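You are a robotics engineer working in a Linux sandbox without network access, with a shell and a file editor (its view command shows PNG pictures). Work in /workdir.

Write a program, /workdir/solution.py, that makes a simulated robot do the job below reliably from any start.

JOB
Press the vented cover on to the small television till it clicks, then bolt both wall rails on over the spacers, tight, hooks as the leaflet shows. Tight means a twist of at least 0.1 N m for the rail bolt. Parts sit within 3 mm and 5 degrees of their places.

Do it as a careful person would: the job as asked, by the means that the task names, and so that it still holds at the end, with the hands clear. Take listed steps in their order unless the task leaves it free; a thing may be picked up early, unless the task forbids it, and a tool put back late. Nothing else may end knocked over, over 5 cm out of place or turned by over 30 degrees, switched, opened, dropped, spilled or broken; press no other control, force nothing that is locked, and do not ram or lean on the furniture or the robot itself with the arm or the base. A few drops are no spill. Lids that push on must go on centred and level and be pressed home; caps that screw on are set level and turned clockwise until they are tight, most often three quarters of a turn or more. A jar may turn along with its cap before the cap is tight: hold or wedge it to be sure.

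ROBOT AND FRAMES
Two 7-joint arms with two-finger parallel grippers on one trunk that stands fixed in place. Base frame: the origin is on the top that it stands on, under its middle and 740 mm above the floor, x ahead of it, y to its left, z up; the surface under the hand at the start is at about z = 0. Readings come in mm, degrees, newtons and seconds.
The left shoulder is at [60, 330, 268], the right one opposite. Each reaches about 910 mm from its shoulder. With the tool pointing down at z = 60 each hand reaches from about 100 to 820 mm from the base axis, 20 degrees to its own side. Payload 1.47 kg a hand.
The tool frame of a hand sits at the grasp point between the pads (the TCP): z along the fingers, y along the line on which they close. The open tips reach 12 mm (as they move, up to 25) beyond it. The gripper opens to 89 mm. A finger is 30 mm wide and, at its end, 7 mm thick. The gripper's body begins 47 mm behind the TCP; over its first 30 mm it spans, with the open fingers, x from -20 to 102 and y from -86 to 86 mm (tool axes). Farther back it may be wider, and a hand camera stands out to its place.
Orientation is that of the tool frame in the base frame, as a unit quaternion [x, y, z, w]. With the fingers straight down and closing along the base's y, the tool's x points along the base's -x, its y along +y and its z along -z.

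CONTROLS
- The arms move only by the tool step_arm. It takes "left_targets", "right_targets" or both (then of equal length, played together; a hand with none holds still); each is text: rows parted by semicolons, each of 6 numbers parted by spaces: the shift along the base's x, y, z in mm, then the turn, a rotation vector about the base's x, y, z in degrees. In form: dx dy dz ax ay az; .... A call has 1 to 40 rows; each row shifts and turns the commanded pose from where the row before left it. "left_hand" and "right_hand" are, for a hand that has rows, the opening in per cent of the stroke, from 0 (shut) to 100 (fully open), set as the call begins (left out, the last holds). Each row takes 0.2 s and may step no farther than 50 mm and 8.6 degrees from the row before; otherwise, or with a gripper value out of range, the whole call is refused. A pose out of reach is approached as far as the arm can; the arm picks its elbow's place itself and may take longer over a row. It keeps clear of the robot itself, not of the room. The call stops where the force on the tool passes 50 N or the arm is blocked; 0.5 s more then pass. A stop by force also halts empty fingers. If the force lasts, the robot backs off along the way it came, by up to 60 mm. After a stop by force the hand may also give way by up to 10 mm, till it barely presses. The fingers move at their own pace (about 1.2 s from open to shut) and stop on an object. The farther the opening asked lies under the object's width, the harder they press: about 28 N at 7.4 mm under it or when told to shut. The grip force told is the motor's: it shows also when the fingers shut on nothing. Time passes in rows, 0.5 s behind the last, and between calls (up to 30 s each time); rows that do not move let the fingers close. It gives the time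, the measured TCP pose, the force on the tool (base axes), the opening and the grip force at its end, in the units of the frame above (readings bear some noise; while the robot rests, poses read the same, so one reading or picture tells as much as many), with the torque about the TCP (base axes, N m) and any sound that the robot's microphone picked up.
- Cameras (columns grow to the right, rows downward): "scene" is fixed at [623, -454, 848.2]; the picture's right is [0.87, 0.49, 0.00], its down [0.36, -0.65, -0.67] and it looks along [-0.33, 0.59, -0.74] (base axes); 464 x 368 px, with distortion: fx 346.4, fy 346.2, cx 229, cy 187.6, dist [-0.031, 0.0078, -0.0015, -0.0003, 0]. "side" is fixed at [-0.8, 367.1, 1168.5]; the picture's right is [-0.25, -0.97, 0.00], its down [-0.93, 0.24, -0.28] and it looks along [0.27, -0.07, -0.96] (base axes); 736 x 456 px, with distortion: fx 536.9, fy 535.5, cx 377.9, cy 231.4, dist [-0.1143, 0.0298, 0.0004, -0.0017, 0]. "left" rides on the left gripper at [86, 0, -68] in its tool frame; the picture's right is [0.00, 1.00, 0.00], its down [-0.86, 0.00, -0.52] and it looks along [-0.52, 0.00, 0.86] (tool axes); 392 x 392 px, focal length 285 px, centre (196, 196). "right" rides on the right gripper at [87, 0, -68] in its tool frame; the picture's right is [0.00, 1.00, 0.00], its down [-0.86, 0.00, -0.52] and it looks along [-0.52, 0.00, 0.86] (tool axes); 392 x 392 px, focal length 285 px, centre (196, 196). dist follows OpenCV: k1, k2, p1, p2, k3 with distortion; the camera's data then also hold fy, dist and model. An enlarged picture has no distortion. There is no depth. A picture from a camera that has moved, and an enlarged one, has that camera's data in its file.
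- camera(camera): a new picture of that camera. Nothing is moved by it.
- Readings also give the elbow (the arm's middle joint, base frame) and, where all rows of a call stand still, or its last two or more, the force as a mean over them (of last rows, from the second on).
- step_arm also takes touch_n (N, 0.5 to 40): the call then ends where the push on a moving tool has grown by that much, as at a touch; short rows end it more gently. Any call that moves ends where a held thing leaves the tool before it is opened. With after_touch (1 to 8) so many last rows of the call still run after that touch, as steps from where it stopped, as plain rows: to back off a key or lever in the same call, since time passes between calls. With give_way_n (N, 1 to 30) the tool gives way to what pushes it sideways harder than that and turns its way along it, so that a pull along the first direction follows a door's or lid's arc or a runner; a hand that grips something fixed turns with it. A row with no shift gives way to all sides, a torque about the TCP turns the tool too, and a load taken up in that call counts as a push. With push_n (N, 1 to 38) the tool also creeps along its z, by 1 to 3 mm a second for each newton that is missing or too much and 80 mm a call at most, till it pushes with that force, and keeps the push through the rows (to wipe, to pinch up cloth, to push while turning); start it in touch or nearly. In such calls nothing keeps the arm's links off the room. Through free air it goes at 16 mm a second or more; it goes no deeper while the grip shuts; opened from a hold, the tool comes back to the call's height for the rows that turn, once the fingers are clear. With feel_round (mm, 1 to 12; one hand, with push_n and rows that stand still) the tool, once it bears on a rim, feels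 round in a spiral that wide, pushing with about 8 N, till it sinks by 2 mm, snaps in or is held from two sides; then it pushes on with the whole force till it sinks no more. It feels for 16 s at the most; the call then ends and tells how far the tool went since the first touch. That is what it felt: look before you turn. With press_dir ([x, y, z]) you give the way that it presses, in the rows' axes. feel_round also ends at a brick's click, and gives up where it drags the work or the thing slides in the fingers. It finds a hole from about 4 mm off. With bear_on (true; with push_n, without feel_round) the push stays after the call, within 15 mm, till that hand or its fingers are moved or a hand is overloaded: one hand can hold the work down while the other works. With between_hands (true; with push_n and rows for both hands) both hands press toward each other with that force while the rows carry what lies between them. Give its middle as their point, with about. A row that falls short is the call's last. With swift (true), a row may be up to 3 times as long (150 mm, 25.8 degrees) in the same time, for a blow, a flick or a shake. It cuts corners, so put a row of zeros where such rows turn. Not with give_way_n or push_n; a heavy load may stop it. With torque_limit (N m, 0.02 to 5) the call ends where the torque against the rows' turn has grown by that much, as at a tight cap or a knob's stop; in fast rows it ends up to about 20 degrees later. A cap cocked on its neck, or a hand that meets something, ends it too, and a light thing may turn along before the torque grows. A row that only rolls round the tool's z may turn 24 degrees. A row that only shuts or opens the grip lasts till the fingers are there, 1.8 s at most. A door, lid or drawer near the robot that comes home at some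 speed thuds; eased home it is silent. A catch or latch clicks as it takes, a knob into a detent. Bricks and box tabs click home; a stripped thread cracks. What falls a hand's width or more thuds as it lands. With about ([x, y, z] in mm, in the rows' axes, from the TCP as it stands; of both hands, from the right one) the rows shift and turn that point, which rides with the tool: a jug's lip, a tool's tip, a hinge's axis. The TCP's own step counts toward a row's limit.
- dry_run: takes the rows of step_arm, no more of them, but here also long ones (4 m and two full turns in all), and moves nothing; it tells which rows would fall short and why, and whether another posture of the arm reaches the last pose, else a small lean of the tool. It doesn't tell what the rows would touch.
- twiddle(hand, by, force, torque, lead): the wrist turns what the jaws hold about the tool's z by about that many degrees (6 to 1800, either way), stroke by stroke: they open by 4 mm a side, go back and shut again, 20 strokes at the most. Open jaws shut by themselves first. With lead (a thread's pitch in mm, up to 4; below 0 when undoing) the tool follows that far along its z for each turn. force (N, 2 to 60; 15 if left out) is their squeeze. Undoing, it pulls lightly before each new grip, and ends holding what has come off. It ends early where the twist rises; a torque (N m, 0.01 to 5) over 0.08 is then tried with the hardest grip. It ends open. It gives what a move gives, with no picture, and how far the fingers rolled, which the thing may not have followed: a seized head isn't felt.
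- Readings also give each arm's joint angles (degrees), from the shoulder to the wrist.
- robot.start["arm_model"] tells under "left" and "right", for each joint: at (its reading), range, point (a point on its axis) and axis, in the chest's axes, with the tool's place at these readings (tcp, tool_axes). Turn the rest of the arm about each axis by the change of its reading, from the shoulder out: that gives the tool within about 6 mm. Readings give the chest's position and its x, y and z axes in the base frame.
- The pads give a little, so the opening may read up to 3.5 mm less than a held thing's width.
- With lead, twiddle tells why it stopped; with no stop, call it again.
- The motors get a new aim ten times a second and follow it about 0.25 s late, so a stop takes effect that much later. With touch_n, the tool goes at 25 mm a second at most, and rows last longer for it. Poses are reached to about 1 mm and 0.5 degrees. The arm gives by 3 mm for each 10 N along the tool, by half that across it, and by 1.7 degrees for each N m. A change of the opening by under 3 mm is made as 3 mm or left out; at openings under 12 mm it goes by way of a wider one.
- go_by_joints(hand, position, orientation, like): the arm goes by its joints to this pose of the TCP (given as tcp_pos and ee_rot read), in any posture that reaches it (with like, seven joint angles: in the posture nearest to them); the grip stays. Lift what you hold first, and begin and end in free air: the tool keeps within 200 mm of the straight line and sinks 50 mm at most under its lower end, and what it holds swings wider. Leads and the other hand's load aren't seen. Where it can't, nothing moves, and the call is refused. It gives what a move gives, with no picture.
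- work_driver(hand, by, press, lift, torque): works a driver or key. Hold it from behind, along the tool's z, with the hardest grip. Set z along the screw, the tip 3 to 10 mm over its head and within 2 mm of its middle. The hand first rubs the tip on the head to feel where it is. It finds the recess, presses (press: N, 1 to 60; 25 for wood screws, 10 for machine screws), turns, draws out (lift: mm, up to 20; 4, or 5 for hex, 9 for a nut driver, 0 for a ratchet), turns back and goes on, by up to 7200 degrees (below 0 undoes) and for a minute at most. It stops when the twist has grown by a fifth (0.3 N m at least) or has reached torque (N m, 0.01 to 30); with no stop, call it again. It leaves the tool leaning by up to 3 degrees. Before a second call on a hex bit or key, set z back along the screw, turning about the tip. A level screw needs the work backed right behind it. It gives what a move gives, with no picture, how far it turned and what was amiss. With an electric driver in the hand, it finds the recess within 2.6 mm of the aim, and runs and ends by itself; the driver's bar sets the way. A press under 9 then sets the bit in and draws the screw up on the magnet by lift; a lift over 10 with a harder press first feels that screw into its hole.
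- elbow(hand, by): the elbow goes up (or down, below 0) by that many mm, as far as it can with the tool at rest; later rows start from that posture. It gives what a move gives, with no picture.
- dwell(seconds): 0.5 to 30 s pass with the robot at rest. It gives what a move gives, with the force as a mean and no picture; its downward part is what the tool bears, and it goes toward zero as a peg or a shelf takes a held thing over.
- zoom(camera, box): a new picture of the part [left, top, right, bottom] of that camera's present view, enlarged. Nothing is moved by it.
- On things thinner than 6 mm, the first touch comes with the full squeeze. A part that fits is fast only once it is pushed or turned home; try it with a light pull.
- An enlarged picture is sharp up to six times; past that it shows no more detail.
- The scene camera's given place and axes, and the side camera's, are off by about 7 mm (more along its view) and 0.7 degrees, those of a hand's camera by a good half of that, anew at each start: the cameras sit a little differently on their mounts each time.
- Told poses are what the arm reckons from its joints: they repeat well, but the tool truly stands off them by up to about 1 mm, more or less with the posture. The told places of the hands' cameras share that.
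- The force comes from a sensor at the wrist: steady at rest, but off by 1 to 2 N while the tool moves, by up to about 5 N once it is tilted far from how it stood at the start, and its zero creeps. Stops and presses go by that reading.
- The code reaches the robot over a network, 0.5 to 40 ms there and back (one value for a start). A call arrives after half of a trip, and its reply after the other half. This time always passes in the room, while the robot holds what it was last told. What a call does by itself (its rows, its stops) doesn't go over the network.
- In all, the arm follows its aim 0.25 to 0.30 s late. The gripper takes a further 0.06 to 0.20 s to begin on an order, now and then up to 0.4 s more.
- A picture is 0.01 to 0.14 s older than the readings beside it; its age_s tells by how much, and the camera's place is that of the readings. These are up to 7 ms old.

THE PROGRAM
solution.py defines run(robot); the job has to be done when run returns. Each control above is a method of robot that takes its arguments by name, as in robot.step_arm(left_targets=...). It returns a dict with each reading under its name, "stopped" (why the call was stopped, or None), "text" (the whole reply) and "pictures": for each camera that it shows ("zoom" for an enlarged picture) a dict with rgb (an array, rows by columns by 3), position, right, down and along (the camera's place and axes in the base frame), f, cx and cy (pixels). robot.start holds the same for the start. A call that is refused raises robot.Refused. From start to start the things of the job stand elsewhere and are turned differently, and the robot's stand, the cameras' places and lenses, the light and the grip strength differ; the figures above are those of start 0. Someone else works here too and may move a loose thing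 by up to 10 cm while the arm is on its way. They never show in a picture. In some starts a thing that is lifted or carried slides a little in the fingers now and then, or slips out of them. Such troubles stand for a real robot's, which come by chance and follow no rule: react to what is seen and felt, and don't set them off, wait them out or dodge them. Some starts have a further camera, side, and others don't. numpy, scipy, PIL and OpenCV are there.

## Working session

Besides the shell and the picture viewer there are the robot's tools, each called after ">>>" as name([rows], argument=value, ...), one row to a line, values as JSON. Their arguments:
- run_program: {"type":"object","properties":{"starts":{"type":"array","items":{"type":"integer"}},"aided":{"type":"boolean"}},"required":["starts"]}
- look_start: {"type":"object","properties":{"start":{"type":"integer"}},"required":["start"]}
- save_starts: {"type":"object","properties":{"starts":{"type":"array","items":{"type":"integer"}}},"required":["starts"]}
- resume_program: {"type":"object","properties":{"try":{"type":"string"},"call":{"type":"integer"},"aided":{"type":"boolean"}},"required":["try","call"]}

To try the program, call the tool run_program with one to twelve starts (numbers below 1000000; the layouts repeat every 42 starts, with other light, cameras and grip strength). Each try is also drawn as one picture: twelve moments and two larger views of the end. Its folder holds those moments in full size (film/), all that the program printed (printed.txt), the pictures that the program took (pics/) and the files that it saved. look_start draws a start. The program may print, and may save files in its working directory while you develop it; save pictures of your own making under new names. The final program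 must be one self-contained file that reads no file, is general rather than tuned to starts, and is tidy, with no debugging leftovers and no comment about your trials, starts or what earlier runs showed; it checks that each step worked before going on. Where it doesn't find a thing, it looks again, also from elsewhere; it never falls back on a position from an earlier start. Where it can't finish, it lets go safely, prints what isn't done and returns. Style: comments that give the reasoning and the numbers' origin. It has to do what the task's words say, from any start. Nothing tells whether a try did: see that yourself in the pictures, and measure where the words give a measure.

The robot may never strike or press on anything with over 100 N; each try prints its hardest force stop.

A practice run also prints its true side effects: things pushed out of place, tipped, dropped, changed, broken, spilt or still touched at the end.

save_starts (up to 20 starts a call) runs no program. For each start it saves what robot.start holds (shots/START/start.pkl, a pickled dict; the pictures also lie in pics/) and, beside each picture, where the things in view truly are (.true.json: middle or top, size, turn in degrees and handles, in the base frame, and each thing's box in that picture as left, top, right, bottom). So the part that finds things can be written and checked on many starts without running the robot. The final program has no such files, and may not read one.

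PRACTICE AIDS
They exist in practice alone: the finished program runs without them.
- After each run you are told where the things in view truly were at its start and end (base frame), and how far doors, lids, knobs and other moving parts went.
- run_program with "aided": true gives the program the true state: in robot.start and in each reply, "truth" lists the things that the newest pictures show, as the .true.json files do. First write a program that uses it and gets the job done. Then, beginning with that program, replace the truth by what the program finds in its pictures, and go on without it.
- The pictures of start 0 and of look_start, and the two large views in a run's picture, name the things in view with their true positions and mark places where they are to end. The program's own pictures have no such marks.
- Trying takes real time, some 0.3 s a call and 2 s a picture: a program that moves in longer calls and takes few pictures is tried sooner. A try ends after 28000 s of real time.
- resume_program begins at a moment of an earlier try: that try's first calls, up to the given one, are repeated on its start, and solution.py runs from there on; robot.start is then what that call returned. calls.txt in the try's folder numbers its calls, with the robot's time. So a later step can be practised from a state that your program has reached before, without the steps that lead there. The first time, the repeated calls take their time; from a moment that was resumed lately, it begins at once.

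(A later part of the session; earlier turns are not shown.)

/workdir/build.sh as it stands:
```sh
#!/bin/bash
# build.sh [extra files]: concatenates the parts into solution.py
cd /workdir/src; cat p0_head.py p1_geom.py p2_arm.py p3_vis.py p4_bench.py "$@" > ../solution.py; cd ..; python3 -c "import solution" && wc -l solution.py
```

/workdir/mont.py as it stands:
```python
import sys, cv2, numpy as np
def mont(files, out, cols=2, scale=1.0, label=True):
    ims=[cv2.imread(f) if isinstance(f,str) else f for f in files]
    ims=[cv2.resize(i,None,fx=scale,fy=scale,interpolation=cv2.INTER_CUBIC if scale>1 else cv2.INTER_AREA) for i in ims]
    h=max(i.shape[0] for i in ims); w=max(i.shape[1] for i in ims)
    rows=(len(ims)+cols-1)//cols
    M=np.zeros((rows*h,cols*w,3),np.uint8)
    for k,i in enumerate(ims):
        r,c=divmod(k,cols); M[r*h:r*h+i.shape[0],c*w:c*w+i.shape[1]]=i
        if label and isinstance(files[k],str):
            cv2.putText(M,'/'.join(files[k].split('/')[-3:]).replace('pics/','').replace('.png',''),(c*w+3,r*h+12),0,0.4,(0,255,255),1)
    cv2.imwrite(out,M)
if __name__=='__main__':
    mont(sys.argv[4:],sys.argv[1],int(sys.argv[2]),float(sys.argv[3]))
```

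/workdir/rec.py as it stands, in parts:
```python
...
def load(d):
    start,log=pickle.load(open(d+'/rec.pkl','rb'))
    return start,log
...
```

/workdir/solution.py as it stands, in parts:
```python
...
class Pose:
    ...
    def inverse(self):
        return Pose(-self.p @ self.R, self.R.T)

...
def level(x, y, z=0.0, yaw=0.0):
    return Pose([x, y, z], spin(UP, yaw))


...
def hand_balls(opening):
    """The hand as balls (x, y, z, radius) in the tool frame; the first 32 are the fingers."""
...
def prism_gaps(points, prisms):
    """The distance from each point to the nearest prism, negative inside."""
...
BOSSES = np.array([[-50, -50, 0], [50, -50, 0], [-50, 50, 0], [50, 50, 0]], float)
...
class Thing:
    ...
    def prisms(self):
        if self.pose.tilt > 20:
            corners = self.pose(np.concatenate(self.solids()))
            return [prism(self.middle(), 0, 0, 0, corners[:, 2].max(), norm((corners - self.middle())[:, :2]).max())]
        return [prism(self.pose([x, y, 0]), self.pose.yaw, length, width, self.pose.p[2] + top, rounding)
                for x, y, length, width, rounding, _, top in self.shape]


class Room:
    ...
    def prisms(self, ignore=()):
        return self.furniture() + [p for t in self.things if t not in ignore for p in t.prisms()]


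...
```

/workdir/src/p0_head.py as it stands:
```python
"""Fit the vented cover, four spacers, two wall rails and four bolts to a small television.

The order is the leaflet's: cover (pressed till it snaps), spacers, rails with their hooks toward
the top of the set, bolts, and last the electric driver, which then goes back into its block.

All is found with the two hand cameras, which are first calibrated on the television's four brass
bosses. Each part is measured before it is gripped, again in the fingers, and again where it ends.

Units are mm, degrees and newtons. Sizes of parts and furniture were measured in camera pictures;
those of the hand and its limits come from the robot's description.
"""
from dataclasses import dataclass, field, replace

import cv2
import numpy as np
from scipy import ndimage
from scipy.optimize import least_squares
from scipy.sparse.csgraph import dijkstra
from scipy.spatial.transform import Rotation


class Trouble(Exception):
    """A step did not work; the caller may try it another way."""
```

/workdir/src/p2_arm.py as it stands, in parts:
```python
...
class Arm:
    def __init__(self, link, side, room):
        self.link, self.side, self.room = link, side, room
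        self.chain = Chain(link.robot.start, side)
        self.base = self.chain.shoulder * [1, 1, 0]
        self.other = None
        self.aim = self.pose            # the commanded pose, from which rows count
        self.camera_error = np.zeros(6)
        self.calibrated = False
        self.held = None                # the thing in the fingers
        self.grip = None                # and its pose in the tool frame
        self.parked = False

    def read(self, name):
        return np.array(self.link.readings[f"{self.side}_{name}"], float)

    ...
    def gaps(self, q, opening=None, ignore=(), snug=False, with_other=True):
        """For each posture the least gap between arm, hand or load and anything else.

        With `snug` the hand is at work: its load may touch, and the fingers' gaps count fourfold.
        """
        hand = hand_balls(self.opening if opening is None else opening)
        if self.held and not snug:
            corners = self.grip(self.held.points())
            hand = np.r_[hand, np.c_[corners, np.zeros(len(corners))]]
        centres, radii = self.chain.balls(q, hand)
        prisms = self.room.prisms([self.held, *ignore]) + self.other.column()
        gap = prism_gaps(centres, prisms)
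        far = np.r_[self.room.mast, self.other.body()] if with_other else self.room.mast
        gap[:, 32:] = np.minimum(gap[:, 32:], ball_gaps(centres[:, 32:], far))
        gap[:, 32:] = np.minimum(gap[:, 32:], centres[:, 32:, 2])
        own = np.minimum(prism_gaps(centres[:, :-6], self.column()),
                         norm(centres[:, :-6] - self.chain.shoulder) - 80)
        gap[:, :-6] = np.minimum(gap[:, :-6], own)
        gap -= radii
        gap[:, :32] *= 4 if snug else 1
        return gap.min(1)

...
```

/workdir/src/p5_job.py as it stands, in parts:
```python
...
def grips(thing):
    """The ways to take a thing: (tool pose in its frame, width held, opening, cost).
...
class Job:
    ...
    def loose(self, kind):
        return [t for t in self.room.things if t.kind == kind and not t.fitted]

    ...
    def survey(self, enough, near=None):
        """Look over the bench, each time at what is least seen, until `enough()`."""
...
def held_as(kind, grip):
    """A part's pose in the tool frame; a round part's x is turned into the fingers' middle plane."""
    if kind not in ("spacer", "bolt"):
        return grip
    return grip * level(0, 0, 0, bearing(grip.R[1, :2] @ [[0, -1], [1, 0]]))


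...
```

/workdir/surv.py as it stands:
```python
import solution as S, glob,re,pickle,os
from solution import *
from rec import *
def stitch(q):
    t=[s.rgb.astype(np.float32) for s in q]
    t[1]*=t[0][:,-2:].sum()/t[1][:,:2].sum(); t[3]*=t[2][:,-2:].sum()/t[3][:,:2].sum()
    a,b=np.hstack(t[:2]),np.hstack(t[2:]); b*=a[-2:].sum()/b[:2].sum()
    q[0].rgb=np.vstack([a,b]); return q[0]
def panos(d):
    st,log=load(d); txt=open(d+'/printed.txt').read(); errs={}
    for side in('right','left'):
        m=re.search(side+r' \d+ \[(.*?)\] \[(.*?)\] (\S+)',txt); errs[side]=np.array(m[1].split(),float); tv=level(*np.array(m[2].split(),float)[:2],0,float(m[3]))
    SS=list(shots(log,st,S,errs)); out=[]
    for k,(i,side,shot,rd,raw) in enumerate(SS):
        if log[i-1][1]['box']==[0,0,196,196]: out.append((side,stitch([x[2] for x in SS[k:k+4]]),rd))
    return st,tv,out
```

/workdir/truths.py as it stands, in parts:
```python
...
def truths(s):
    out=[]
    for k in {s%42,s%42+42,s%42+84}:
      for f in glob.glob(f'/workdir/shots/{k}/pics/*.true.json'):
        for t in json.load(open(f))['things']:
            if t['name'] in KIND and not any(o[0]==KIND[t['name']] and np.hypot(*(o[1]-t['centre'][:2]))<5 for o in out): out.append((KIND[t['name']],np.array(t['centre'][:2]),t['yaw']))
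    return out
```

```bash
cd /workdir; cat src/p5_job.py src/dev.py
```

```text
# -------------------------------------------------------------------------------------- the job

NEEDED = {"cover": 1, "spacer": 4, "rail": 2, "bolt": 4, "driver": 1}
# Height of each part's underside once it is in its place; a bolt first rests on its thread, 5 mm high.
SEAT = {"cover": 36.5, "spacer": BOSS_TOP, "rail": 69.0, "bolt": 54.0}


def note(*a):
    pass


@dataclass
class Grasp:
    arm: Arm
    thing: Thing
    tool: Pose          # in the thing's frame
    width: float
    opening: float
    q: np.ndarray = None


def grips(thing):
    """The ways to take a thing: (tool pose in its frame, width held, opening, cost).

    The fingers close level, but may lean about that line where the hand has no room upright.
    """
    pitches = [0, 10, -10, 20, -20, 30, -30, 40, -40]
    # Turns of the hand, places along x, width, opening, and the height of the fingers' lowest
    # corner: as low as lets them stay clear of the cover or the rail once the part is in its place.
    ways = {
        "cover": [((0, 180), (0,), 36, 54, 25.0), ((90, 270), (5,), 70, 84, 25.0)],
        "spacer": [(range(0, 360, 15), (0,), 16, 28, 6.0)],
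        "rail": [((0, 180), (0, -25, 25, -50), 34, 42, 2.0)],
        "bolt": [(range(0, 360, 15), (0,), 11, 24, 18.5)],
        # The red end of the direction bar, at +y, would hide the bit from the camera.
        "driver": [((0, 90, 180), (0,), 42, 64, 157.0)],
    }[thing.kind]
    for rank, (yaws, places, width, opening, low) in enumerate(ways):
        for yaw, x, pitch in zip(*grid(yaws, places, pitches[:1] if thing.kind == "driver" else pitches)):
            R = down(yaw, pitch)
            # A leaning pad is a V that points down, so hold a small part close to its corner.
            inset = max(4, 15 - abs(pitch) / 2) if width < 20 else 15
            on_pad = [-np.sign(pitch) * (15 - inset), 0, finger_reach(width)]
            height = low + inset * abs(np.sin(np.radians(pitch)))
            cost = rank + abs(x) / 25 + abs(pitch) / 8 + (pitch < 0) * abs(pitch) / 25
            yield Pose([x, 0, height] - R @ on_pad, R), width, opening, cost


def seat_options(kind, seat):
    """The poses that will do for a part; round ones have their x along the camera's view."""
    turns = {"spacer": range(0, 360, 30), "bolt": (0, 180), "driver": range(0, 360, 30)}.get(kind, (0,))
    return [seat * level(0, 0, 0, yaw) for yaw in turns]


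def stack(poses):
    return np.array([pose.p for pose in poses]), np.array([pose.R for pose in poses])


class Job:
    def __init__(self, robot):
        self.link, self.room = Link(robot), Room()
        self.arms = [Arm(self.link, side, self.room) for side in ("right", "left")]
        self.arms[0].other, self.arms[1].other = self.arms[::-1]
        self.lookouts = None
        self.lost_at = None

    # Looking round

    def go(self, arm, q):
        arm.other.park()
        arm.travel(q)

    def view(self, arms, target, distance, turns=range(0, 360, 30), pitches=(20, 0)):
        """Point a camera at a place; `turns` count from the line from the arm's base to it."""
        best = (np.inf, None, None)
        for arm in arms:
            turn, pitch = grid(turns, pitches)
            yaw = bearing(target - arm.base) + turn
            q, costs = arm.postures(*viewpoints(target, distance, yaw, pitch))
            costs += abs(pitch - pitches[0]) / 20 + abs(q - arm.q).max(1) / 200 + 2 * arm.parked
            if costs.min() < best[0]:
                best = (costs.min(), arm, q[costs.argmin()])
        if best[1] is None:
            raise Trouble("no camera can be brought there")
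        self.go(*best[1:])
        return best[1]

    def find_tv(self):
        """Find the set by its circuit board and bosses, from high over the bench."""
        arm = self.arms[0]
        for y in (0, -150, 120):
            self.view([arm], np.array([350.0, y, 0]), 640, (150, 180, 210), (31, 20))
            board = find_board(arm.picture([0, 0, PICTURE, PICTURE]))
            if board is not None:
                frame = level(*board[:2], BOSS_TOP)
                # The set lies as in the leaflet's view from above, its foot toward the robot.
                square, score = find_square(*ring_scores(arm.look(frame.p, 230), frame, 110, 2.6, 8.25), range(-30, 31))
                if score > 0.4:
                    self.room.tv = square * level(0, 0, -BOSS_TOP)
                    arm.other.parked = False
                    return
        raise Trouble("the television was not found")

    def calibrate(self, arm):
        """Look at the bosses from all round; the camera's mounting error is what makes the views agree."""
        top, shots = self.room.tv([0, 0, BOSS_TOP]), []
        for turn, pitch, distance, aside in [
                (330, 25, 250, 60), (280, 0, 190, 0), (240, 20, 280, -80), (180, -12, 200, 0),
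                (180, 10, 260, 80), (130, 25, 200, 0), (90, -5, 260, -70), (30, 15, 200, 0)]:
            target = top + spin(UP, bearing(top - arm.base) + turn) @ [0, aside, 0]
            try:
                self.view([arm], target, distance, [turn], (pitch, pitch / 2, 0))
            except Trouble:
                continue
            shots.append(arm.look(top, 190))
        for reach in (4.0, 1.5):
            sightings = []
            for shot in shots:
                square = self.room.tv * level(0, 0, BOSS_TOP)
                if reach > 2:
                    square, _ = find_square(*ring_scores(shot, square, 85, 2.6, 8.25), range(-3, 4))
                for i, boss in enumerate(BOSSES):
                    pose, agreement = fit(shot, BOSS, square * Pose(boss), [3, 3, 0, 0, 0, 0], reach)
                    if agreement > 0.6:
                        sightings.append((shot, i, shot.project(pose.p)))
            if len(sightings) < 14:
                raise Trouble(f"the {arm.side} camera does not see the bosses")
            arm.camera_error, self.room.tv, spread = calibrate(sightings, self.room.tv)
        note("cal", arm.side, len(sightings), self.room.tv.p.round(1), round(spread, 2))
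        if spread > 1.0:    # the arm's own errors leave up to 0.4 mm
            raise Trouble(f"the {arm.side} camera's views do not agree")

    def loose(self, kind):
        return [t for t in self.room.things if t.kind == kind and not t.fitted]

    def scan(self, shot):
        """Bring the list of things up to date with a picture of the bench."""
        view, things = BenchView(shot, self.room), self.room.things
        held = [arm.held for arm in self.arms]
        things[:] = [t for t in things if t.fitted or t in held or not view.is_gone(t)]
        for new in view.things():
            near = 12 if new.kind in ("spacer", "bolt") else 25
            same = [t for t in things if not t.fitted and t not in held and t.kind != "tool block"
                    and (t.kind == "driver") == (new.kind == "driver")
                    and norm((t.middle() - new.middle())[:2]) < (near if t.kind == new.kind else 12)]
            if new.kind == "other":
                known = [p for t in things for p in t.prisms()]
                if not known or prism_gaps(new.pose.p, known) > 8:
                    things.append(new)
            elif same:
                same[0].kind, same[0].pose, same[0].shape = new.kind, new.pose, new.shape
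            else:
                if new.kind in ("driver", "cover", "bolt block"):      # there is but one
                    gone = (new.kind, "tool block") if new.kind == "driver" else (new.kind,)
                    things[:] = [t for t in things if t.kind not in gone or t.fitted or t in held]
                things.append(new)
                if new.kind == "driver":
                    things.append(Thing("tool block", new.pose * level(0, 0, -6)))
        return view

    def survey(self, enough, near=None):
        """Look over the bench, each time at what is least seen, until `enough()`."""
        tv = self.room.tv
        cells = tv(np.c_[(*grid(range(-360, 360, 24), range(-600, 601, 24), [0.0]),)])
        standing = self.room.furniture()[:7] + self.arms[0].column() + self.arms[1].column()
        cells = cells[self.room.on_bench(cells) & (prism_gaps(cells + UP, standing) > 0)]
        weights = np.ones(len(cells)) if near is None else 0.03 + np.exp(-norm((cells - near)[:, :2]) / 90)
        lookouts = []
        for arm in self.arms:
            x, y, turn, height, pitch = grid(range(160, 560, 120), range(-420, 421, 140), (90, 180, 270), (400, 540), (31, 12))
            targets = np.c_[x, tv.p[1] + y, 0 * x]
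            p, R = viewpoints(targets, height, bearing(targets - arm.base) + turn, pitch)
            q, costs = arm.postures(p, R, [0])
            for i in np.flatnonzero(costs < 3):
                u, v, depth = arm.camera(Pose(p[i], R[i])).inverse()(cells).T
                u, v = abs(u / depth), v / depth    # the view spans 0.69; open fingers hide its lower corners
                lookouts.append((arm, q[i], costs[i], (u < 0.6) & (abs(v) < 0.6) & ((v < 0.15) | (u < 0.3))))
        for _ in range(14):
            if enough():
                return True
            gains = [weights[seen].sum() / (1 + 0.1 * cost + 0.5 * arm.parked + abs(q - arm.q).max() / 1000)
                     for arm, q, cost, seen in lookouts]
            arm, q, _, seen = lookouts.pop(int(np.argmax(gains)))
            self.go(arm, q)
            if arm.opening < 80:
                arm.set_opening(STROKE)
            view = self.scan(arm.panorama())
            bare = view.shot.sample(view.shot.project(cells[None]), view.strange)[0] < 0.5
            weights[seen] *= np.where(bare[seen], 0.15, 0.5)
            note("survey", arm.side, arm.pose.p.round(), {k: len(self.loose(k)) for k in (*NEEDED, "bolt block", "other")})
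        return enough()

    # Taking things

    def plan_grasp(self, thing, seats):
        """The best way for either arm to take a thing such that it can also bring it to all `seats`."""
        options = list(grips(thing))
        best = (np.inf, None)
        for arm in self.arms:
            if norm(thing.pose.p - arm.base) > 850:
                continue
            costs = np.array([option[3] for option in options]) + 0.7 * arm.parked
            hovers = np.zeros((len(options), 7))
            for opening in {option[2] for option in options}:
                index = np.flatnonzero([option[2] == opening for option in options])
                p, R = stack([thing.pose * options[i][0] for i in index])
                around = dict(opening=opening, ignore=[thing], snug=True)
                q, cost = arm.postures(p, R, **around)
                for back in np.array([0.3, 0.6, 1.0]) * HOVER[thing.kind]:
                    live = np.flatnonzero(np.isfinite(cost))
                    if len(live):
                        q[live], reached = arm.chain.solve(p[live] - back * R[live, :, 2], R[live], q[live])
                        cost[live[~reached | (arm.gaps(q[live], with_other=False, **around) < 6)]] = np.inf
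                costs[index] += cost + arm.chain.strain(q) / 2
                hovers[index] = q
            onward = {}
            for i in np.argsort(costs):
                if costs[i] >= best[0]:
                    break
                tool, width, opening, _ = options[i]
                grip = held_as(thing.kind, tool.inverse())
                key = tuple(np.r_[grip.p, grip.R[0]].round(1))
                if key not in onward:
                    onward[key] = max(self.plan_seat(arm, thing, grip, width, seat)[2] for seat in seats)
                if costs[i] + onward[key] < best[0]:
                    best = (costs[i] + onward[key], Grasp(arm, thing, tool, width, opening, hovers[i]))
        if best[1] is None:
            raise Trouble(f"no hand can take the {thing.kind} at {thing.pose.p.round()}")
        return best[1]

    def plan_seat(self, arm, thing, grip, width, seat):
        """The best of a part's allowed poses in a seat: (that pose, the posture over it, cost)."""
        options = seat_options(thing.kind, seat)
        extra = np.zeros(len(options))
        if thing.kind == "driver":      # at full stretch the bit may lean a little toward the arm
            axis = np.cross(UP, arm.base - seat.p * [1, 1, 0])
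            leans = [0, 1.5, 3]
            extra = np.repeat(leans, len(options))
            options = [Pose(o.p, spin(axis / norm(axis), lean) @ o.R) for lean in leans for o in options]
        p, R = stack([option * grip.inverse() for option in options])
        around = dict(opening=width + 3, ignore=[thing], snug=True)
        q, costs = arm.postures(p, R, **around)
        q, reached = arm.chain.solve(p + OVER_SEAT[thing.kind] * UP, R, q)
        costs = np.where(reached, costs + extra + arm.chain.strain(q) / 2 + abs(q - arm.q)[:, 6] / 400, np.inf)
        return options[costs.argmin()], q[costs.argmin()], costs.min()

    def measure(self, arm, thing):
        """Measure a thing on the bench from close by; False if it is not where it was."""
        if thing.kind == "driver":
            found = list(BenchView(arm.look(thing.pose([0, 0, 220]), 90), self.room).drivers())
            pose, agreement = (found[0].pose, 1) if found else (None, 0)
        else:
            small = thing.kind in ("spacer", "bolt")
            view = BenchView(arm.look(thing.middle(), 60 if small else 260), self.room)
            pose, agreement = view.refine(thing, 4 if small else 6)
        note("measure", thing.kind, round(agreement, 2), None if pose is None else (pose.p - thing.pose.p).round(1))
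        if agreement < 0.5 or norm(pose.p - thing.pose.p) > 6:
            return False
        thing.pose = pose
        return True

    def take(self, grasp):
        """Go to a thing, make sure of its place on the way down, grip it and lift it."""
        arm, thing = grasp.arm, grasp.thing
        self.go(arm, grasp.q)
        planned = thing.pose
        if thing.kind != "driver":
            self.scan(arm.picture([0, 0, PICTURE, PICTURE]))
        if thing not in self.room.things or norm(thing.pose.p - planned.p) > 8 or not self.measure(arm, thing):
            if thing in self.room.things and thing.pose is planned:
                self.room.things.remove(thing)
            self.lost_at = planned.p
            raise Trouble(f"the {thing.kind} is not where it was")
        near = level(0, 0, -NEAR[thing.kind])
        arm.move(thing.pose * grasp.tool * near, opening=grasp.opening)
        if not self.measure(arm, thing):
            arm.move(arm.aim * level(0, 0, -60))
            raise Trouble(f"the {thing.kind} has been moved")
        tool = thing.pose * grasp.tool
        arm.settle(tool * near)
        if arm.move(Pose(tool.p + arm.aim.p - (tool * near).p, tool.R), touch_n=7)["stopped"]:
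            arm.move(tool * level(0, 0, -HOVER[thing.kind]))
            raise Trouble(f"the fingers met something on the way to the {thing.kind}")
        arm.set_opening(0)
        note("grip", thing.kind, arm.side, arm.opening, (tool.p - arm.pose.p).round(1), round(180 - tool.tilt))
        if not -4 < arm.opening - grasp.width < 2:      # the pads give by up to 3.5 mm
            arm.set_opening(grasp.opening)
            arm.move(tool * level(0, 0, -HOVER[thing.kind]))
            raise Trouble(f"the {thing.kind} is not between the fingers")
        arm.held, arm.width = thing, arm.opening
        arm.grip = held_as(thing.kind, Pose(arm.pose.p, tool.R).inverse() * thing.pose)
        self.in_hand(arm)
        arm.move(arm.aim * level(0, 0, -HOVER[thing.kind]))
        self.check_hold(arm)
        self.in_hand(arm)

    def fetch(self, kind, seats):
        """Take the next part of this kind from the bench; gives the arm that holds it."""
        if not self.survey(lambda: bool(self.loose(kind)), self.lost_at) if not self.loose(kind) else False:
            raise Trouble(f"no {kind} is to be found")
        plans = []
        for thing in self.loose(kind):
            try:
                plans.append(self.plan_grasp(thing, seats))
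                break
            except Trouble as trouble:
                reason = trouble
        if not plans:
            raise reason
        self.take(plans[0])
        return plans[0].arm

    def check_hold(self, arm):
        """Notice a part that has left the fingers: they have then shut."""
        if arm.opening < arm.width - 3:
            thing, arm.held, self.lost_at = arm.held, None, arm.pose.p
            self.room.things.remove(thing)
            raise Trouble(f"the {thing.kind} slipped out of the fingers")

    def in_hand(self, arm):
        kind = arm.held.kind
        pose = arm.pose * arm.grip
        arm.look(pose([0, 0, {"spacer": 7, "bolt": 13, "driver": 15}.get(kind, 15)]), {"spacer": 34, "bolt": 40, "driver": 60}.get(kind, 400))

    # Fitting them

    def bring(self, arm, seat):
        """Carry what an arm holds to over its seat; gives the pose that it is to have there."""
        seat, q, cost = self.plan_seat(arm, arm.held, arm.grip, arm.width, seat)
        if np.isinf(cost):
            raise Trouble(f"the {arm.held.kind} cannot be brought to its place")
        self.go(arm, q)
        self.check_hold(arm)
        return seat

    def hold_at(self, arm, seat, height):
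        arm.settle((seat * arm.grip.inverse()).shifted(height * UP))
        self.check_hold(arm)

    def height(self, arm, seat):
        """How far the held part still is over its seat; the arm's give hides nothing of that."""
        return float((arm.pose * arm.grip).p[2] - seat.p[2])

    def find_bore(self, arm, place, bore, reach=4.0):
        """The exact place of a dark bore in a light ring, or None."""
        shot = arm.look(place, 34)
        scores, places = ring_scores(shot, Pose(place), reach + 10, bore, bore + 2.5, 0.35)
        scores[norm(places - place) > reach] = -1
        pose, agreement = fit(shot, circle(bore, 0, -1), Pose(places.reshape(-1, 3)[scores.argmax()]), [2, 2, 0, 0, 0, 0], 1.0)
        note("bore", (pose.p - place).round(1), round(agreement, 2), round(scores.max(), 2))
        return pose.p if agreement > 0.5 and scores.max() > 0.1 else None

    def lower(self, arm, depth, stride, force):
        return arm.rise(-depth, stride=stride, touch_n=force)

    def press(self, arm, force, **options):
        reply = arm.step([np.zeros(6)] * 4, push_n=force, press_dir=[0, 0, -1], **options)
        note("press", force, options, arm.pose.p, [l for l in reply["text"].split("\n") if not l.startswith(("left", "right", "chest", "time"))])
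        return reply

    def let_go(self, arm, pose, opening, height=50):
        """Leave the held thing at `pose` and draw the hand straight up."""
        arm.held.pose, arm.held.fitted, arm.held = pose, True, None
        arm.set_opening(opening)
        arm.rise(height, stride=20)
        arm.aim = arm.pose

    def fit_cover(self, arm, seat):
        seat = self.bring(arm, seat)
        self.in_hand(arm)
        self.hold_at(arm, seat, 12)
        self.in_hand(arm)
        for boss in BOSSES:
            place = self.room.tv(boss + BOSS_TOP * UP)
            if (arm.pose.inverse()(place))[0] > 0:
                arm.look(place, 40)
        self.lower(arm, 14, 2, 6)
        note("cover touch", self.height(arm, seat))
        heard = self.press(arm, 10)["text"] + self.press(arm, 32)["text"]
        note("cover", self.height(arm, seat), "snap" in heard)
        self.let_go(arm, seat, arm.width + 14)
        arm.picture([0, 0, PICTURE, PICTURE])

    def fit_spacer(self, arm, seat):
        seat = self.bring(arm, seat)
        self.hold_at(arm, seat, 34)
        self.in_hand(arm)
        place = self.find_bore(arm, seat.p, 2.6)
        seat = Pose(place, seat.R)
        self.hold_at(arm, seat, 7)
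        self.lower(arm, 8, 1, 3)
        note("spacer touch", round(self.height(arm, seat), 1))
        if self.height(arm, seat) > 2:
            self.press(arm, 6, feel_round=3)
            note("spacer felt", round(self.height(arm, seat), 1))
        self.let_go(arm, seat, 26, 40)
        self.find_bore(arm, seat([0, 0, 14]), 3.2)

    def fit_rail(self, arm, seat):
        seat = self.bring(arm, seat)
        self.in_hand(arm)
        self.hold_at(arm, seat, 3)
        self.in_hand(arm)
        for x in (-50, 50):
            if arm.pose.inverse()(seat([x, 0, 0]))[0] > 0:
                self.find_bore(arm, seat([x, 0, 0]), 3.2)
        self.lower(arm, 5, 1, 3)
        note("rail touch", round(self.height(arm, seat), 1))
        self.let_go(arm, seat, 42, 90)
        arm.look(seat.p, 230)
        for x in (-50, 50):
            self.find_bore(arm, seat([x, 0, 0]), 3.2)

    def fit_bolt(self, arm, seat):
        seat = self.bring(arm, seat)
        self.hold_at(arm, seat, 34)
        self.in_hand(arm)
        place = self.find_bore(arm, seat([0, 0, 15]), 3.2)
        if place is not None:
            seat = Pose(place - 15 * UP, seat.R)
        self.hold_at(arm, seat, 19)
        self.lower(arm, 8, 1, 2.5)
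        note("bolt touch", round(self.height(arm, seat), 1))
        if self.height(arm, seat) > 13:
            self.press(arm, 4, feel_round=3)
        self.lower(arm, self.height(arm, seat) + 1, 2, 4)
        note("bolt down", round(self.height(arm, seat), 1))
        self.let_go(arm, seat, 14, 40)
        arm.look(seat([0, 0, 26]), 34)

    def drive(self, arm, head):
        seat = self.bring(arm, head)
        self.in_hand(arm)
        arm.look(head.p, 34)
        self.hold_at(arm, seat, 5)
        arm.look(head.p, 34)
        reply = self.link("work_driver", hand=arm.side, by=3600, press=12, lift=4)
        arm.aim = arm.pose
        note("drive", round(seat.tilt, 1), round(self.height(arm, seat), 1), [l for l in reply["text"].split("\n") if not l.startswith(("left", "right", "chest", "time"))])
        self.hold_at(arm, seat, OVER_SEAT["driver"])
        arm.look(head.p, 34)

    def run(self):
        for arm in self.arms:       # clear of the driver and the leaflet, wherever they are
            arm.rise(max(1.0, 330 - arm.pose.p[2]))
        self.find_tv()
        for arm in self.arms:
            self.calibrate(arm)
        self.survey(lambda: all(len(self.loose(kind)) >= count for kind, count in NEEDED.items()))
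        self.room.surveyed = True
        tv = self.room.tv
        steps = [("cover", 0, 0)] + [("spacer", x, y) for x, y, _ in BOSSES]
        steps += [("rail", 0, y) for y in (50, -50)] + [("bolt", x, y) for x, y, _ in BOSSES]
        for kind, x, y in steps:
            seat = tv * level(x, y, SEAT[kind])
            for attempt in range(3):
                try:
                    getattr(self, "fit_" + kind)(self.fetch(kind, [seat]), seat)
                    break
                except Trouble as t:
                    note("TROUBLE", t)
                    if any(a.held for a in self.arms):
                        raise
        heads = [tv * level(x, y, 80) for x, y, _ in BOSSES]
        arm = self.fetch("driver", heads)
        home = arm.held.pose
        for head in heads:
            self.drive(arm, head)
        tool = home * arm.grip.inverse()
        q, cost = arm.postures(*stack([tool.shifted(95 * UP)]))
        self.go(arm, q[0])
        self.in_hand(arm)
        arm.look(home([0, 0, 64]), 60)
        self.hold_at(arm, home, 70)
        self.lower(arm, 71, 5, 5)
        note("home", self.height(arm, home))
        self.let_go(arm, home, 64, 80)
        arm.park()


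HOVER = {"cover": 150.0, "spacer": 90.0, "rail": 140.0, "bolt": 80.0, "driver": 110.0}
NEAR = {"cover": 40.0, "spacer": 30.0, "rail": 40.0, "bolt": 30.0, "driver": 80.0}
OVER_SEAT = {"cover": 55.0, "spacer": 50.0, "rail": 45.0, "bolt": 55.0, "driver": 25.0}


def held_as(kind, grip):
    """A part's pose in the tool frame; a round part's x is turned into the fingers' middle plane."""
    if kind not in ("spacer", "bolt"):
        return grip
    return grip * level(0, 0, 0, bearing(grip.R[1, :2] @ [[0, -1], [1, 0]]))


def run(robot):
    try:
        Job(robot).run()
    except Trouble as trouble:
        print("Not done:", trouble)


# ===== development only: record every call for offline replay
import pickle, time, traceback
class Rec:
    def __init__(s, robot):
        s._r = robot; s.start = robot.start; s.Refused = robot.Refused; s.log = []
    def __getattr__(s, name):
        def call(**kw):
            try:
                r = getattr(s._r, name)(**kw)
            except s._r.Refused as e:
                s.log.append((name, kw, str(e))); raise
            keep = dict(r); keep['pictures'] = {k: dict(p, rgb=cv2.imencode('.png', p['rgb'])[1]) for k, p in r.get('pictures', {}).items()}
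            s.log.append((name, kw, keep))
            return r
        return call
_run = run
def run(robot):
    global REC
    REC = rec = Rec(robot); t0 = time.process_time()
    try:
        _run(rec)
    except Exception:
        print(traceback.format_exc()[-1500:])
    finally:
        pickle.dump((robot.start, rec.log), open('rec.pkl', 'wb'))
        print('calls', len(rec.log), 'cpu', round(time.process_time() - t0))
def note(*a):
    open('notes.txt', 'a').write(' '.join(str(x) for x in (len(REC.log), *a)).replace('\n', ' ') + '\n')
    if str(a[0]).startswith('TROUBLE'): print(len(REC.log), *a)
```

```bash
cd /workdir; cat rec.py truths.py; echo ------; cat /tmp/plan.py; echo -----; cat /tmp/det.py; ls runs | tail -30
```

```text
import pickle,cv2,numpy as np,sys
def load(d):
    start,log=pickle.load(open(d+'/rec.pkl','rb'))
    return start,log
def pic(reply):
    p=dict(reply['pictures']['zoom']); p['rgb']=cv2.imdecode(p['rgb'],1); return p
if __name__=='__main__':
    # rec.py dir cols scale [from to step | list]
    from mont import mont
    st,log=load(sys.argv[1]); ims=[]
    sel=eval(sys.argv[4]) if len(sys.argv)>4 else range(1,len(log)+1)
    for i,(n,kw,r) in enumerate(log,1):
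        if n=='zoom' and i in sel:
            im=pic(r)['rgb'][...,::-1].copy(); cv2.putText(im,f"{i} {kw['camera'][0]}",(3,14),0,0.5,(0,255,255),1); ims.append(im)
    print(len(ims)); mont(ims,'v/a.png',int(sys.argv[2]),float(sys.argv[3]))
def shots(log,start=None,S=None,errs=None):
    """yields (call no, side, Shot, readings, raw picture)"""
    rd=dict(start or {})
    for i,(n,kw,r) in enumerate(log,1):
        if isinstance(r,str): continue
        rd.update(r)
        if n=='zoom':
            d=pic(r);side=kw['camera']
            u,_,vt=np.linalg.svd(np.array([d['right'],d['down'],d['along']]).T@S.CAMERA_AXES.T)
            tool=S.Pose(rd[side+'_tcp_pos'],u@vt)
            cam=tool*S.Pose(S.CAMERA_PLACE,S.CAMERA_AXES)
            if errs: cam=cam*S.nudge(errs[side])
            yield i,side,S.Shot(d['rgb'].astype(np.float32),d['f'],np.array([d['cx'],d['cy']])-.5,tool,cam),dict(rd),d
import json,glob,numpy as np
KIND={'rail spacer':'spacer','rail bolt':'bolt','short wall rail':'rail','vented cover':'cover','electric cross screwdriver':'driver'}
def truths(s):
    out=[]
    for k in {s%42,s%42+42,s%42+84}:
      for f in glob.glob(f'/workdir/shots/{k}/pics/*.true.json'):
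        for t in json.load(open(f))['things']:
            if t['name'] in KIND and not any(o[0]==KIND[t['name']] and np.hypot(*(o[1]-t['centre'][:2]))<5 for o in out): out.append((KIND[t['name']],np.array(t['centre'][:2]),t['yaw']))
    return out
------
import sys; sys.path.insert(0,'/workdir')
from solution import *
import pickle,time,json,glob
from truths import truths
class R: pass
for s in eval(sys.argv[1]):
    r=R(); r.start=pickle.load(open(f'shots/{s}/start.pkl','rb')); J=Job(r); T=truths(s)
    lf=[t for k in {s,s+42,s+84} for f in glob.glob(f'shots/{k}/pics/*.true.json') for t in json.load(open(f))['things'] if t['name']=='small television']
    if not lf: lf=[dict(centre={5:(357,210),8:(357,110),16:(357,110),21:(357,210)}.get(s,(357,210)))]
    tv=J.room.tv=level(lf[0]['centre'][0]-7,lf[0]['centre'][1]); J.room.surveyed=True
    for k,c,y in T:
        J.room.things.append(Thing(k,level(*c,6*(k=='driver'),y+(180 if k=='driver' else 90))))
        if k=='driver': J.room.things.append(Thing('tool block',level(*c,0,y)))
    out=[];t0=time.time()
    for kind in NEEDED:
        seats={'cover':[tv*level(0,0,36.5)],'rail':[tv*level(0,y,69) for y in(50,-50)],'driver':[tv*level(x,y,80) for x,y,_ in BOSSES]}.get(kind) or [tv*level(x,y,SEAT[kind]) for x,y,_ in BOSSES]
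        for i,t in enumerate(J.loose(kind)):
            try:
                g=J.plan_grasp(t,seats if kind=='driver' else [seats[i%len(seats)]]); pit=np.degrees(np.arcsin(g.tool.R[2,0]))
                if abs(pit)>1 or (g.arm.side=='left')!=(kind in('cover','spacer')) or g.width==70 or (kind=='rail' and abs(g.tool.p[0])>1): out.append(f'{kind}{t.pose.p[:2].round()} {g.arm.side[0]} p{pit:.0f} w{g.width} x{g.tool.p[0]:.0f};')
            except Trouble as e: out.append(f'FAIL {e};')
            if kind!='driver': t.pose=seats[i%len(seats)]; t.fitted=True
    print(s,*out,round(time.time()-t0,1))
-----
import sys; sys.path.insert(0,'/workdir')
from surv import *
from truths import truths
import time
for d in sorted(glob.glob('runs/014_*'))[:int(sys.argv[1])]:
    st,tv,P=panos(d); room=Room(); room.tv=tv; T=truths(int(d.split('start')[1])); print(d)
    def rep(t):
        c=[(norm(t.middle()[:2]-x[1]),x) for x in T if x[0]==t.kind]
        if not c or min(c,key=lambda a:a[0])[0]>15: return f'{t.kind}?{t.middle()[:2].round()}{t.pose.yaw:.0f}'
        e,x=min(c,key=lambda a:a[0])
        return f'{t.kind[0]}{e:.1f}'+(f'/{wrap(t.pose.yaw-x[2]-(90 if t.kind!="driver" else 180)):.1f}' if t.kind in('rail','cover','driver') else '')+('L' if t.pose.tilt>20 else '')
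    for side,shot,rd in P:
        t0=time.time(); v=BenchView(shot,room); o=[rep(t) for f in(v.covers,v.rails,v.bolt_blocks,v.drivers) for t in f()]; t1=time.time()
        for m,c,a in v.patches():
            if 60<a<520:
                t,sc=v.identify(m); o.append(rep(t)+f'({sc.max():.2f})')
            elif a<60: o.append(f'tiny{a:.0f}')
        print('  ',side[0],*o,f'[{t1-t0:.1f} {time.time()-t1:.1f}s]')
004_start0
005_start0
006_start0
007_start0
008_start0
009_start0
010_start0
011_start0
012_start0
013_start0
013_start3
013_start38
014_start11
014_start14
014_start18
014_start23
014_start28
014_start3
014_start35
014_start38
014_start39
014_start5
```

View /workdir/start0/pics/000_scene.png

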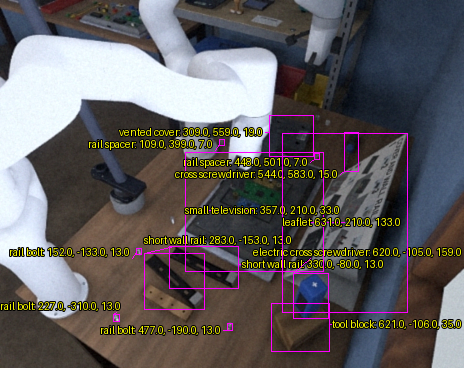

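```bash
cd /workdir; ./build.sh p5_job.py; cat > /tmp/dbg.py <<'E'
import sys; sys.path.insert(0,'/workdir')
from solution import *
import pickle
class R: pass
r=R(); r.start=pickle.load(open('shots/3/start.pkl','rb')); J=Job(r)
tv=J.room.tv=level(350,0); J.room.surveyed=True
J.room.things+= [Thing('cover',tv*level(0,0,36.5),fitted=True)]
arm=J.arms[0]
def show(kind,seat):
    t=Thing(kind,level(300,-400))
    for tool,width,opening,cost in list(grips(t))[:3]:
        grip=held_as(kind,tool.inverse())
        T=seat*grip.inverse()
        hb=hand_balls(width+3); c=T(hb[:,:3])
        gs=[(round(float((prism_gaps(c,[p])-hb[:,3]).min()),1),np.round(p).tolist()) for p in J.room.prisms()]
        print(kind,cost,T.p.round(1),sorted(gs)[:3])
show('spacer',tv*level(50,50,55))
J.room.things+= [Thing('spacer',tv*level(x,y,55),fitted=True) for x,y,_ in BOSSES]+[Thing('rail',tv*level(0,y,69),fitted=True) for y in(-50,50)]
show('bolt',tv*level(50,50,54))
E
python3 /tmp/dbg.py
```

```text
1439 solution.py
spacer 0.0 [400.  50.  86.] [(1.5, [350.0, 0.0, 0.0, 80.0, 85.0, 0.0, 60.0]), (6.0, [350.0, 0.0, 0.0, 85.0, 90.0, 0.0, 55.0]), (10.6, [355.0, 0.0, 0.0, 35.0, 18.0, 0.0, 76.0])]
spacer 1.25 [399.4  50.   88.2] [(2.1, [350.0, 0.0, 0.0, 80.0, 85.0, 0.0, 60.0]), (6.6, [350.0, 0.0, 0.0, 85.0, 90.0, 0.0, 55.0]), (12.0, [355.0, 0.0, 0.0, 35.0, 18.0, 0.0, 76.0])]
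spacer 1.65 [400.6  50.   88.2] [(2.1, [350.0, 0.0, 0.0, 80.0, 85.0, 0.0, 60.0]), (6.6, [350.0, 0.0, 0.0, 85.0, 90.0, 0.0, 55.0]), (11.0, [355.0, 0.0, 0.0, 35.0, 18.0, 0.0, 76.0])]
bolt 0.0 [400.   50.   97.4] [(1.0, [350.0, 34.0, 0.0, 100.0, 1.0, 0.0, 81.0]), (1.0, [350.0, 66.0, 0.0, 100.0, 1.0, 0.0, 81.0]), (1.4, [350.0, 50.0, 0.0, 100.0, 17.0, 0.0, 71.0])]
bolt 1.25 [399.4  50.   99.6] [(1.0, [350.0, 34.0, 0.0, 100.0, 1.0, 0.0, 81.0]), (1.0, [350.0, 66.0, 0.0, 100.0, 1.0, 0.0, 81.0]), (2.0, [350.0, 50.0, 0.0, 100.0, 17.0, 0.0, 71.0])]
bolt 1.65 [400.6  50.   99.6] [(1.0, [350.0, 34.0, 0.0, 100.0, 1.0, 0.0, 81.0]), (1.0, [350.0, 66.0, 0.0, 100.0, 1.0, 0.0, 81.0]), (2.0, [350.0, 50.0, 0.0, 100.0, 17.0, 0.0, 71.0])]
```

```bash
cd /workdir; python3 - <<'E'
import re
p='src/p2_arm.py'; s=open(p).read()
s=s.replace("the fingers' gaps count fourfold","the fingers' gaps count sixfold").replace("gap[:, :32] *= 4 if snug else 1","gap[:, :32] *= 6 if snug else 1")
s=s.replace("        self.parked = False\n\n    def read","        self.width = None               # the opening with which it was taken\n        self.parked = False\n\n    def read")
open(p,'w').write(s)
p='src/p5_job.py'; s=open(p).read()
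s=s.replace("around = dict(opening=width + 3, ignore=[thing], snug=True)","around = dict(opening=width, ignore=[thing], snug=True)")
s=s.replace("""        if not self.survey(lambda: bool(self.loose(kind)), self.lost_at) if not self.loose(kind) else False:
""","""        if not self.loose(kind) and not self.survey(lambda: bool(self.loose(kind)), self.lost_at):
""")
open(p,'w').write(s)
E
./build.sh p5_job.py
sed -i "s/if abs(pit)>1 or .*: out.append/if abs(pit)>11 or g.width==70 or (kind=='rail' and abs(g.tool.p[0])>1): out.append/" /tmp/plan.py
(python3 /tmp/plan.py "range(21)" > /tmp/a1 & python3 /tmp/plan.py "range(21,42)" > /tmp/a2; wait); cat /tmp/a1 /tmp/a2 | cut -c1-220
```

```text
1440 solution.py
0 spacer[109. 399.] l p-30 w16 x-3; 2.9
1 spacer[127. 443.] l p30 w16 x-1; rail[210. -85.] r p0 w34 x-25; 2.2
2 2.9
3 2.6
4 rail[264. -61.] r p20 w34 x-58; 2.6
5 rail[  63. -154.] l p0 w34 x-25; 2.9
6 spacer[196. 388.] r p20 w16 x-1; bolt[ 209. -399.] l p20 w11 x1; 3.0
7 2.5
8 3.0
9 rail[ 219. -482.] r p0 w34 x-50; rail[ 279. -357.] r p0 w34 x-50; 2.8
10 2.7
11 1.9
12 1.6
13 rail[  80. -507.] r p-20 w34 x8; 2.7
14 3.0
15 rail[ 191. -223.] l p0 w34 x25; bolt[ 184. -448.] r p20 w11 x0; 2.5
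16 FAIL no hand can take the rail at [ 292. -157.    0.]; 2.8
17 bolt[ 191. -424.] r p20 w11 x-0; 3.0
18 rail[ 118. -546.] r p0 w34 x-25; 3.1
19 FAIL no hand can take the spacer at [303. 396.   0.]; FAIL no hand can take the spacer at [360. 426.   0.]; 2.8
20 cover[216. 385.] r p10 w70 x5; bolt[ 108. -494.] r p-20 w11 x0; bolt[ 178. -469.] r p-20 w11 x-0; bolt[ 202. -435.] r p-20 w11 x-0; 2.9
21 rail[ 432. -137.] r p0 w34 x25; 3.0
22 spacer[138. 476.] l p-20 w16 x1; 2.6
23 bolt[ 58. -49.] l p-20 w11 x1; 3.2
24 cover[143. 500.] l p10 w70 x5; 3.1
25 2.2
26 bolt[ 181. -409.] l p20 w11 x1; 2.7
27 2.7
28 rail[ 96. -19.] l p-10 w34 x29; 3.1
29 3.4
30 2.6
31 2.7
32 rail[ 333. -267.] l p10 w34 x4; bolt[ 171. -474.] r p20 w11 x-1; 3.0
33 2.0
34 1.2
35 2.8
36 bolt[ 155. -432.] r p-20 w11 x-1; 2.6
37 1.3
38 rail[  50. -574.] r p0 w34 x-25; 2.7
39 spacer[134. 396.] r p30 w16 x3; 3.2
40 2.3
41 spacer[177. 437.] l p20 w16 x1; 3.2
```

```bash
cd /workdir; python3 - <<'E'
from truths import truths
import json,glob
for s in (16,19):
    print(s,[(k,c.round().tolist(),round(y)) for k,c,y in truths(s)])
    print({(t['name'],tuple(t['centre'])) for f in glob.glob(f'shots/{s}/pics/*.true.json') for t in json.load(open(f))['things'] if t['name'] in('small television','leaflet')})
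E
ls shots/16/pics shots/19/pics; python3 - <<'E'
import cv2,glob
from mont import mont
mont([cv2.imread(f) for s in (16,19) for f in sorted(glob.glob(f'/workdir/shots/{s}/pics/*.png')) if 'scene' in f or 'side' in f],'/workdir/v/a.png',2,1.3)
E
```

```text
16 [('spacer', [524.0, 516.0], 5), ('spacer', [458.0, 665.0], -75), ('spacer', [449.0, 439.0], -165), ('spacer', [491.0, 473.0], 12), ('rail', [292.0, -157.0], 89), ('rail', [330.0, -248.0], 89), ('cover', [217.0, 483.0], 11), ('bolt', [421.0, -197.0], 48), ('bolt', [263.0, -392.0], -13), ('bolt', [86.0, -181.0], 15), ('bolt', [203.0, -210.0], 105), ('driver', [494.0, -210.0], -77)]
{('leaflet', (631.0, 110.0, 133.0))}
19 [('spacer', [413.0, 524.0], -50), ('spacer', [405.0, 562.0], -135), ('spacer', [303.0, 396.0], 17), ('spacer', [360.0, 426.0], -91), ('rail', [254.0, -181.0], -88), ('rail', [380.0, -244.0], 92), ('cover', [242.0, 527.0], 80), ('bolt', [278.0, -356.0], 24), ('bolt', [436.0, -333.0], 150), ('bolt', [120.0, -185.0], -47), ('bolt', [415.0, -373.0], 180), ('driver', [553.0, -252.0], -101)]
{('leaflet', (631.0, 110.0, 133.0))}
shots/16/pics:
000_left.json
000_left.png
000_left.true.json
000_right.json
000_right.png
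000_right.true.json
000_scene.json
000_scene.png
000_scene.true.json
000_side.json
000_side.png
000_side.true.json

shots/19/pics:
000_left.json
000_left.png
000_left.true.json
000_right.json
000_right.png
000_right.true.json
000_scene.json
000_scene.png
000_scene.true.json
000_side.json
000_side.png
000_side.true.json
```

```bash
cd /workdir; python3 - <<'E'
import json,glob
seen=set()
for f in glob.glob(f'shots/[03]/pics/*.true.json'):
    for t in json.load(open(f))['things']:
        if t['name'] not in seen: seen.add(t['name']); print({k:v for k,v in t.items() if k!='box'})
E
sed -n 1,40p surv.py; cat mont.py
```

```text
{'name': 'rail spacer', 'centre': [438.0, 248.0, 7.0], 'size': [16.0, 16.0, 14.0], 'yaw': 95.0, 'tilt': 0, 'foot_top_z': [0.0, 14.0]}
{'name': 'short wall rail', 'centre': [316.0, -484.0, 13.0], 'size': [34.0, 200.0, 26.0], 'yaw': -87.0, 'tilt': 0, 'foot_top_z': [0.0, 26.0]}
{'name': 'vented cover', 'centre': [192.0, 155.0, 19.0], 'size': [170.0, 160.0, 39.0], 'yaw': 18.0, 'tilt': 0, 'foot_top_z': [0.0, 39.0]}
{'name': 'rail bolt', 'centre': [165.0, -531.0, 13.0], 'size': [11.0, 11.0, 26.0], 'yaw': -178.0, 'tilt': 0, 'foot_top_z': [0.0, 26.0]}
{'name': 'leaflet', 'centre': [631.0, -190.0, 133.0], 'size': [420.0, 193.0, 265.0], 'yaw': -90.0, 'tilt': 0, 'foot_top_z': [0.0, 265.0]}
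{'name': 'cross screwdriver', 'centre': [523.0, 169.0, 15.0], 'size': [204.0, 34.0, 31.0], 'yaw': -105.0, 'tilt': 0, 'foot_top_z': [0.0, 31.0], 'handles': [[538.0, 224.0, 15.0]]}
{'name': 'small television', 'centre': [357.0, -190.0, 33.0], 'size': [440.0, 276.0, 45.0], 'yaw': -90.0, 'tilt': 0, 'foot_top_z': [10.0, 55.0]}
{'name': 'electric cross screwdriver', 'centre': [620.0, -105.0, 159.0], 'size': [42.0, 42.0, 134.0], 'yaw': -119.0, 'tilt': 0, 'foot_top_z': [92.0, 226.0]}
{'name': 'tool block', 'centre': [621.0, -106.0, 35.0], 'size': [105.0, 70.0, 70.0], 'yaw': -119.0, 'tilt': 0, 'foot_top_z': [0.0, 70.0]}
import solution as S, glob,re,pickle,os
from solution import *
from rec import *
def stitch(q):
    t=[s.rgb.astype(np.float32) for s in q]
    t[1]*=t[0][:,-2:].sum()/t[1][:,:2].sum(); t[3]*=t[2][:,-2:].sum()/t[3][:,:2].sum()
    a,b=np.hstack(t[:2]),np.hstack(t[2:]); b*=a[-2:].sum()/b[:2].sum()
    q[0].rgb=np.vstack([a,b]); return q[0]
def panos(d):
    st,log=load(d); txt=open(d+'/printed.txt').read(); errs={}
    for side in('right','left'):
        m=re.search(side+r' \d+ \[(.*?)\] \[(.*?)\] (\S+)',txt); errs[side]=np.array(m[1].split(),float); tv=level(*np.array(m[2].split(),float)[:2],0,float(m[3]))
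    SS=list(shots(log,st,S,errs)); out=[]
    for k,(i,side,shot,rd,raw) in enumerate(SS):
        if log[i-1][1]['box']==[0,0,196,196]: out.append((side,stitch([x[2] for x in SS[k:k+4]]),rd))
    return st,tv,out
import sys, cv2, numpy as np
def mont(files, out, cols=2, scale=1.0, label=True):
    ims=[cv2.imread(f) if isinstance(f,str) else f for f in files]
    ims=[cv2.resize(i,None,fx=scale,fy=scale,interpolation=cv2.INTER_CUBIC if scale>1 else cv2.INTER_AREA) for i in ims]
    h=max(i.shape[0] for i in ims); w=max(i.shape[1] for i in ims)
    rows=(len(ims)+cols-1)//cols
    M=np.zeros((rows*h,cols*w,3),np.uint8)
    for k,i in enumerate(ims):
        r,c=divmod(k,cols); M[r*h:r*h+i.shape[0],c*w:c*w+i.shape[1]]=i
        if label and isinstance(files[k],str):
            cv2.putText(M,'/'.join(files[k].split('/')[-3:]).replace('pics/','').replace('.png',''),(c*w+3,r*h+12),0,0.4,(0,255,255),1)
    cv2.imwrite(out,M)
if __name__=='__main__':
    mont(sys.argv[4:],sys.argv[1],int(sys.argv[2]),float(sys.argv[3]))
```

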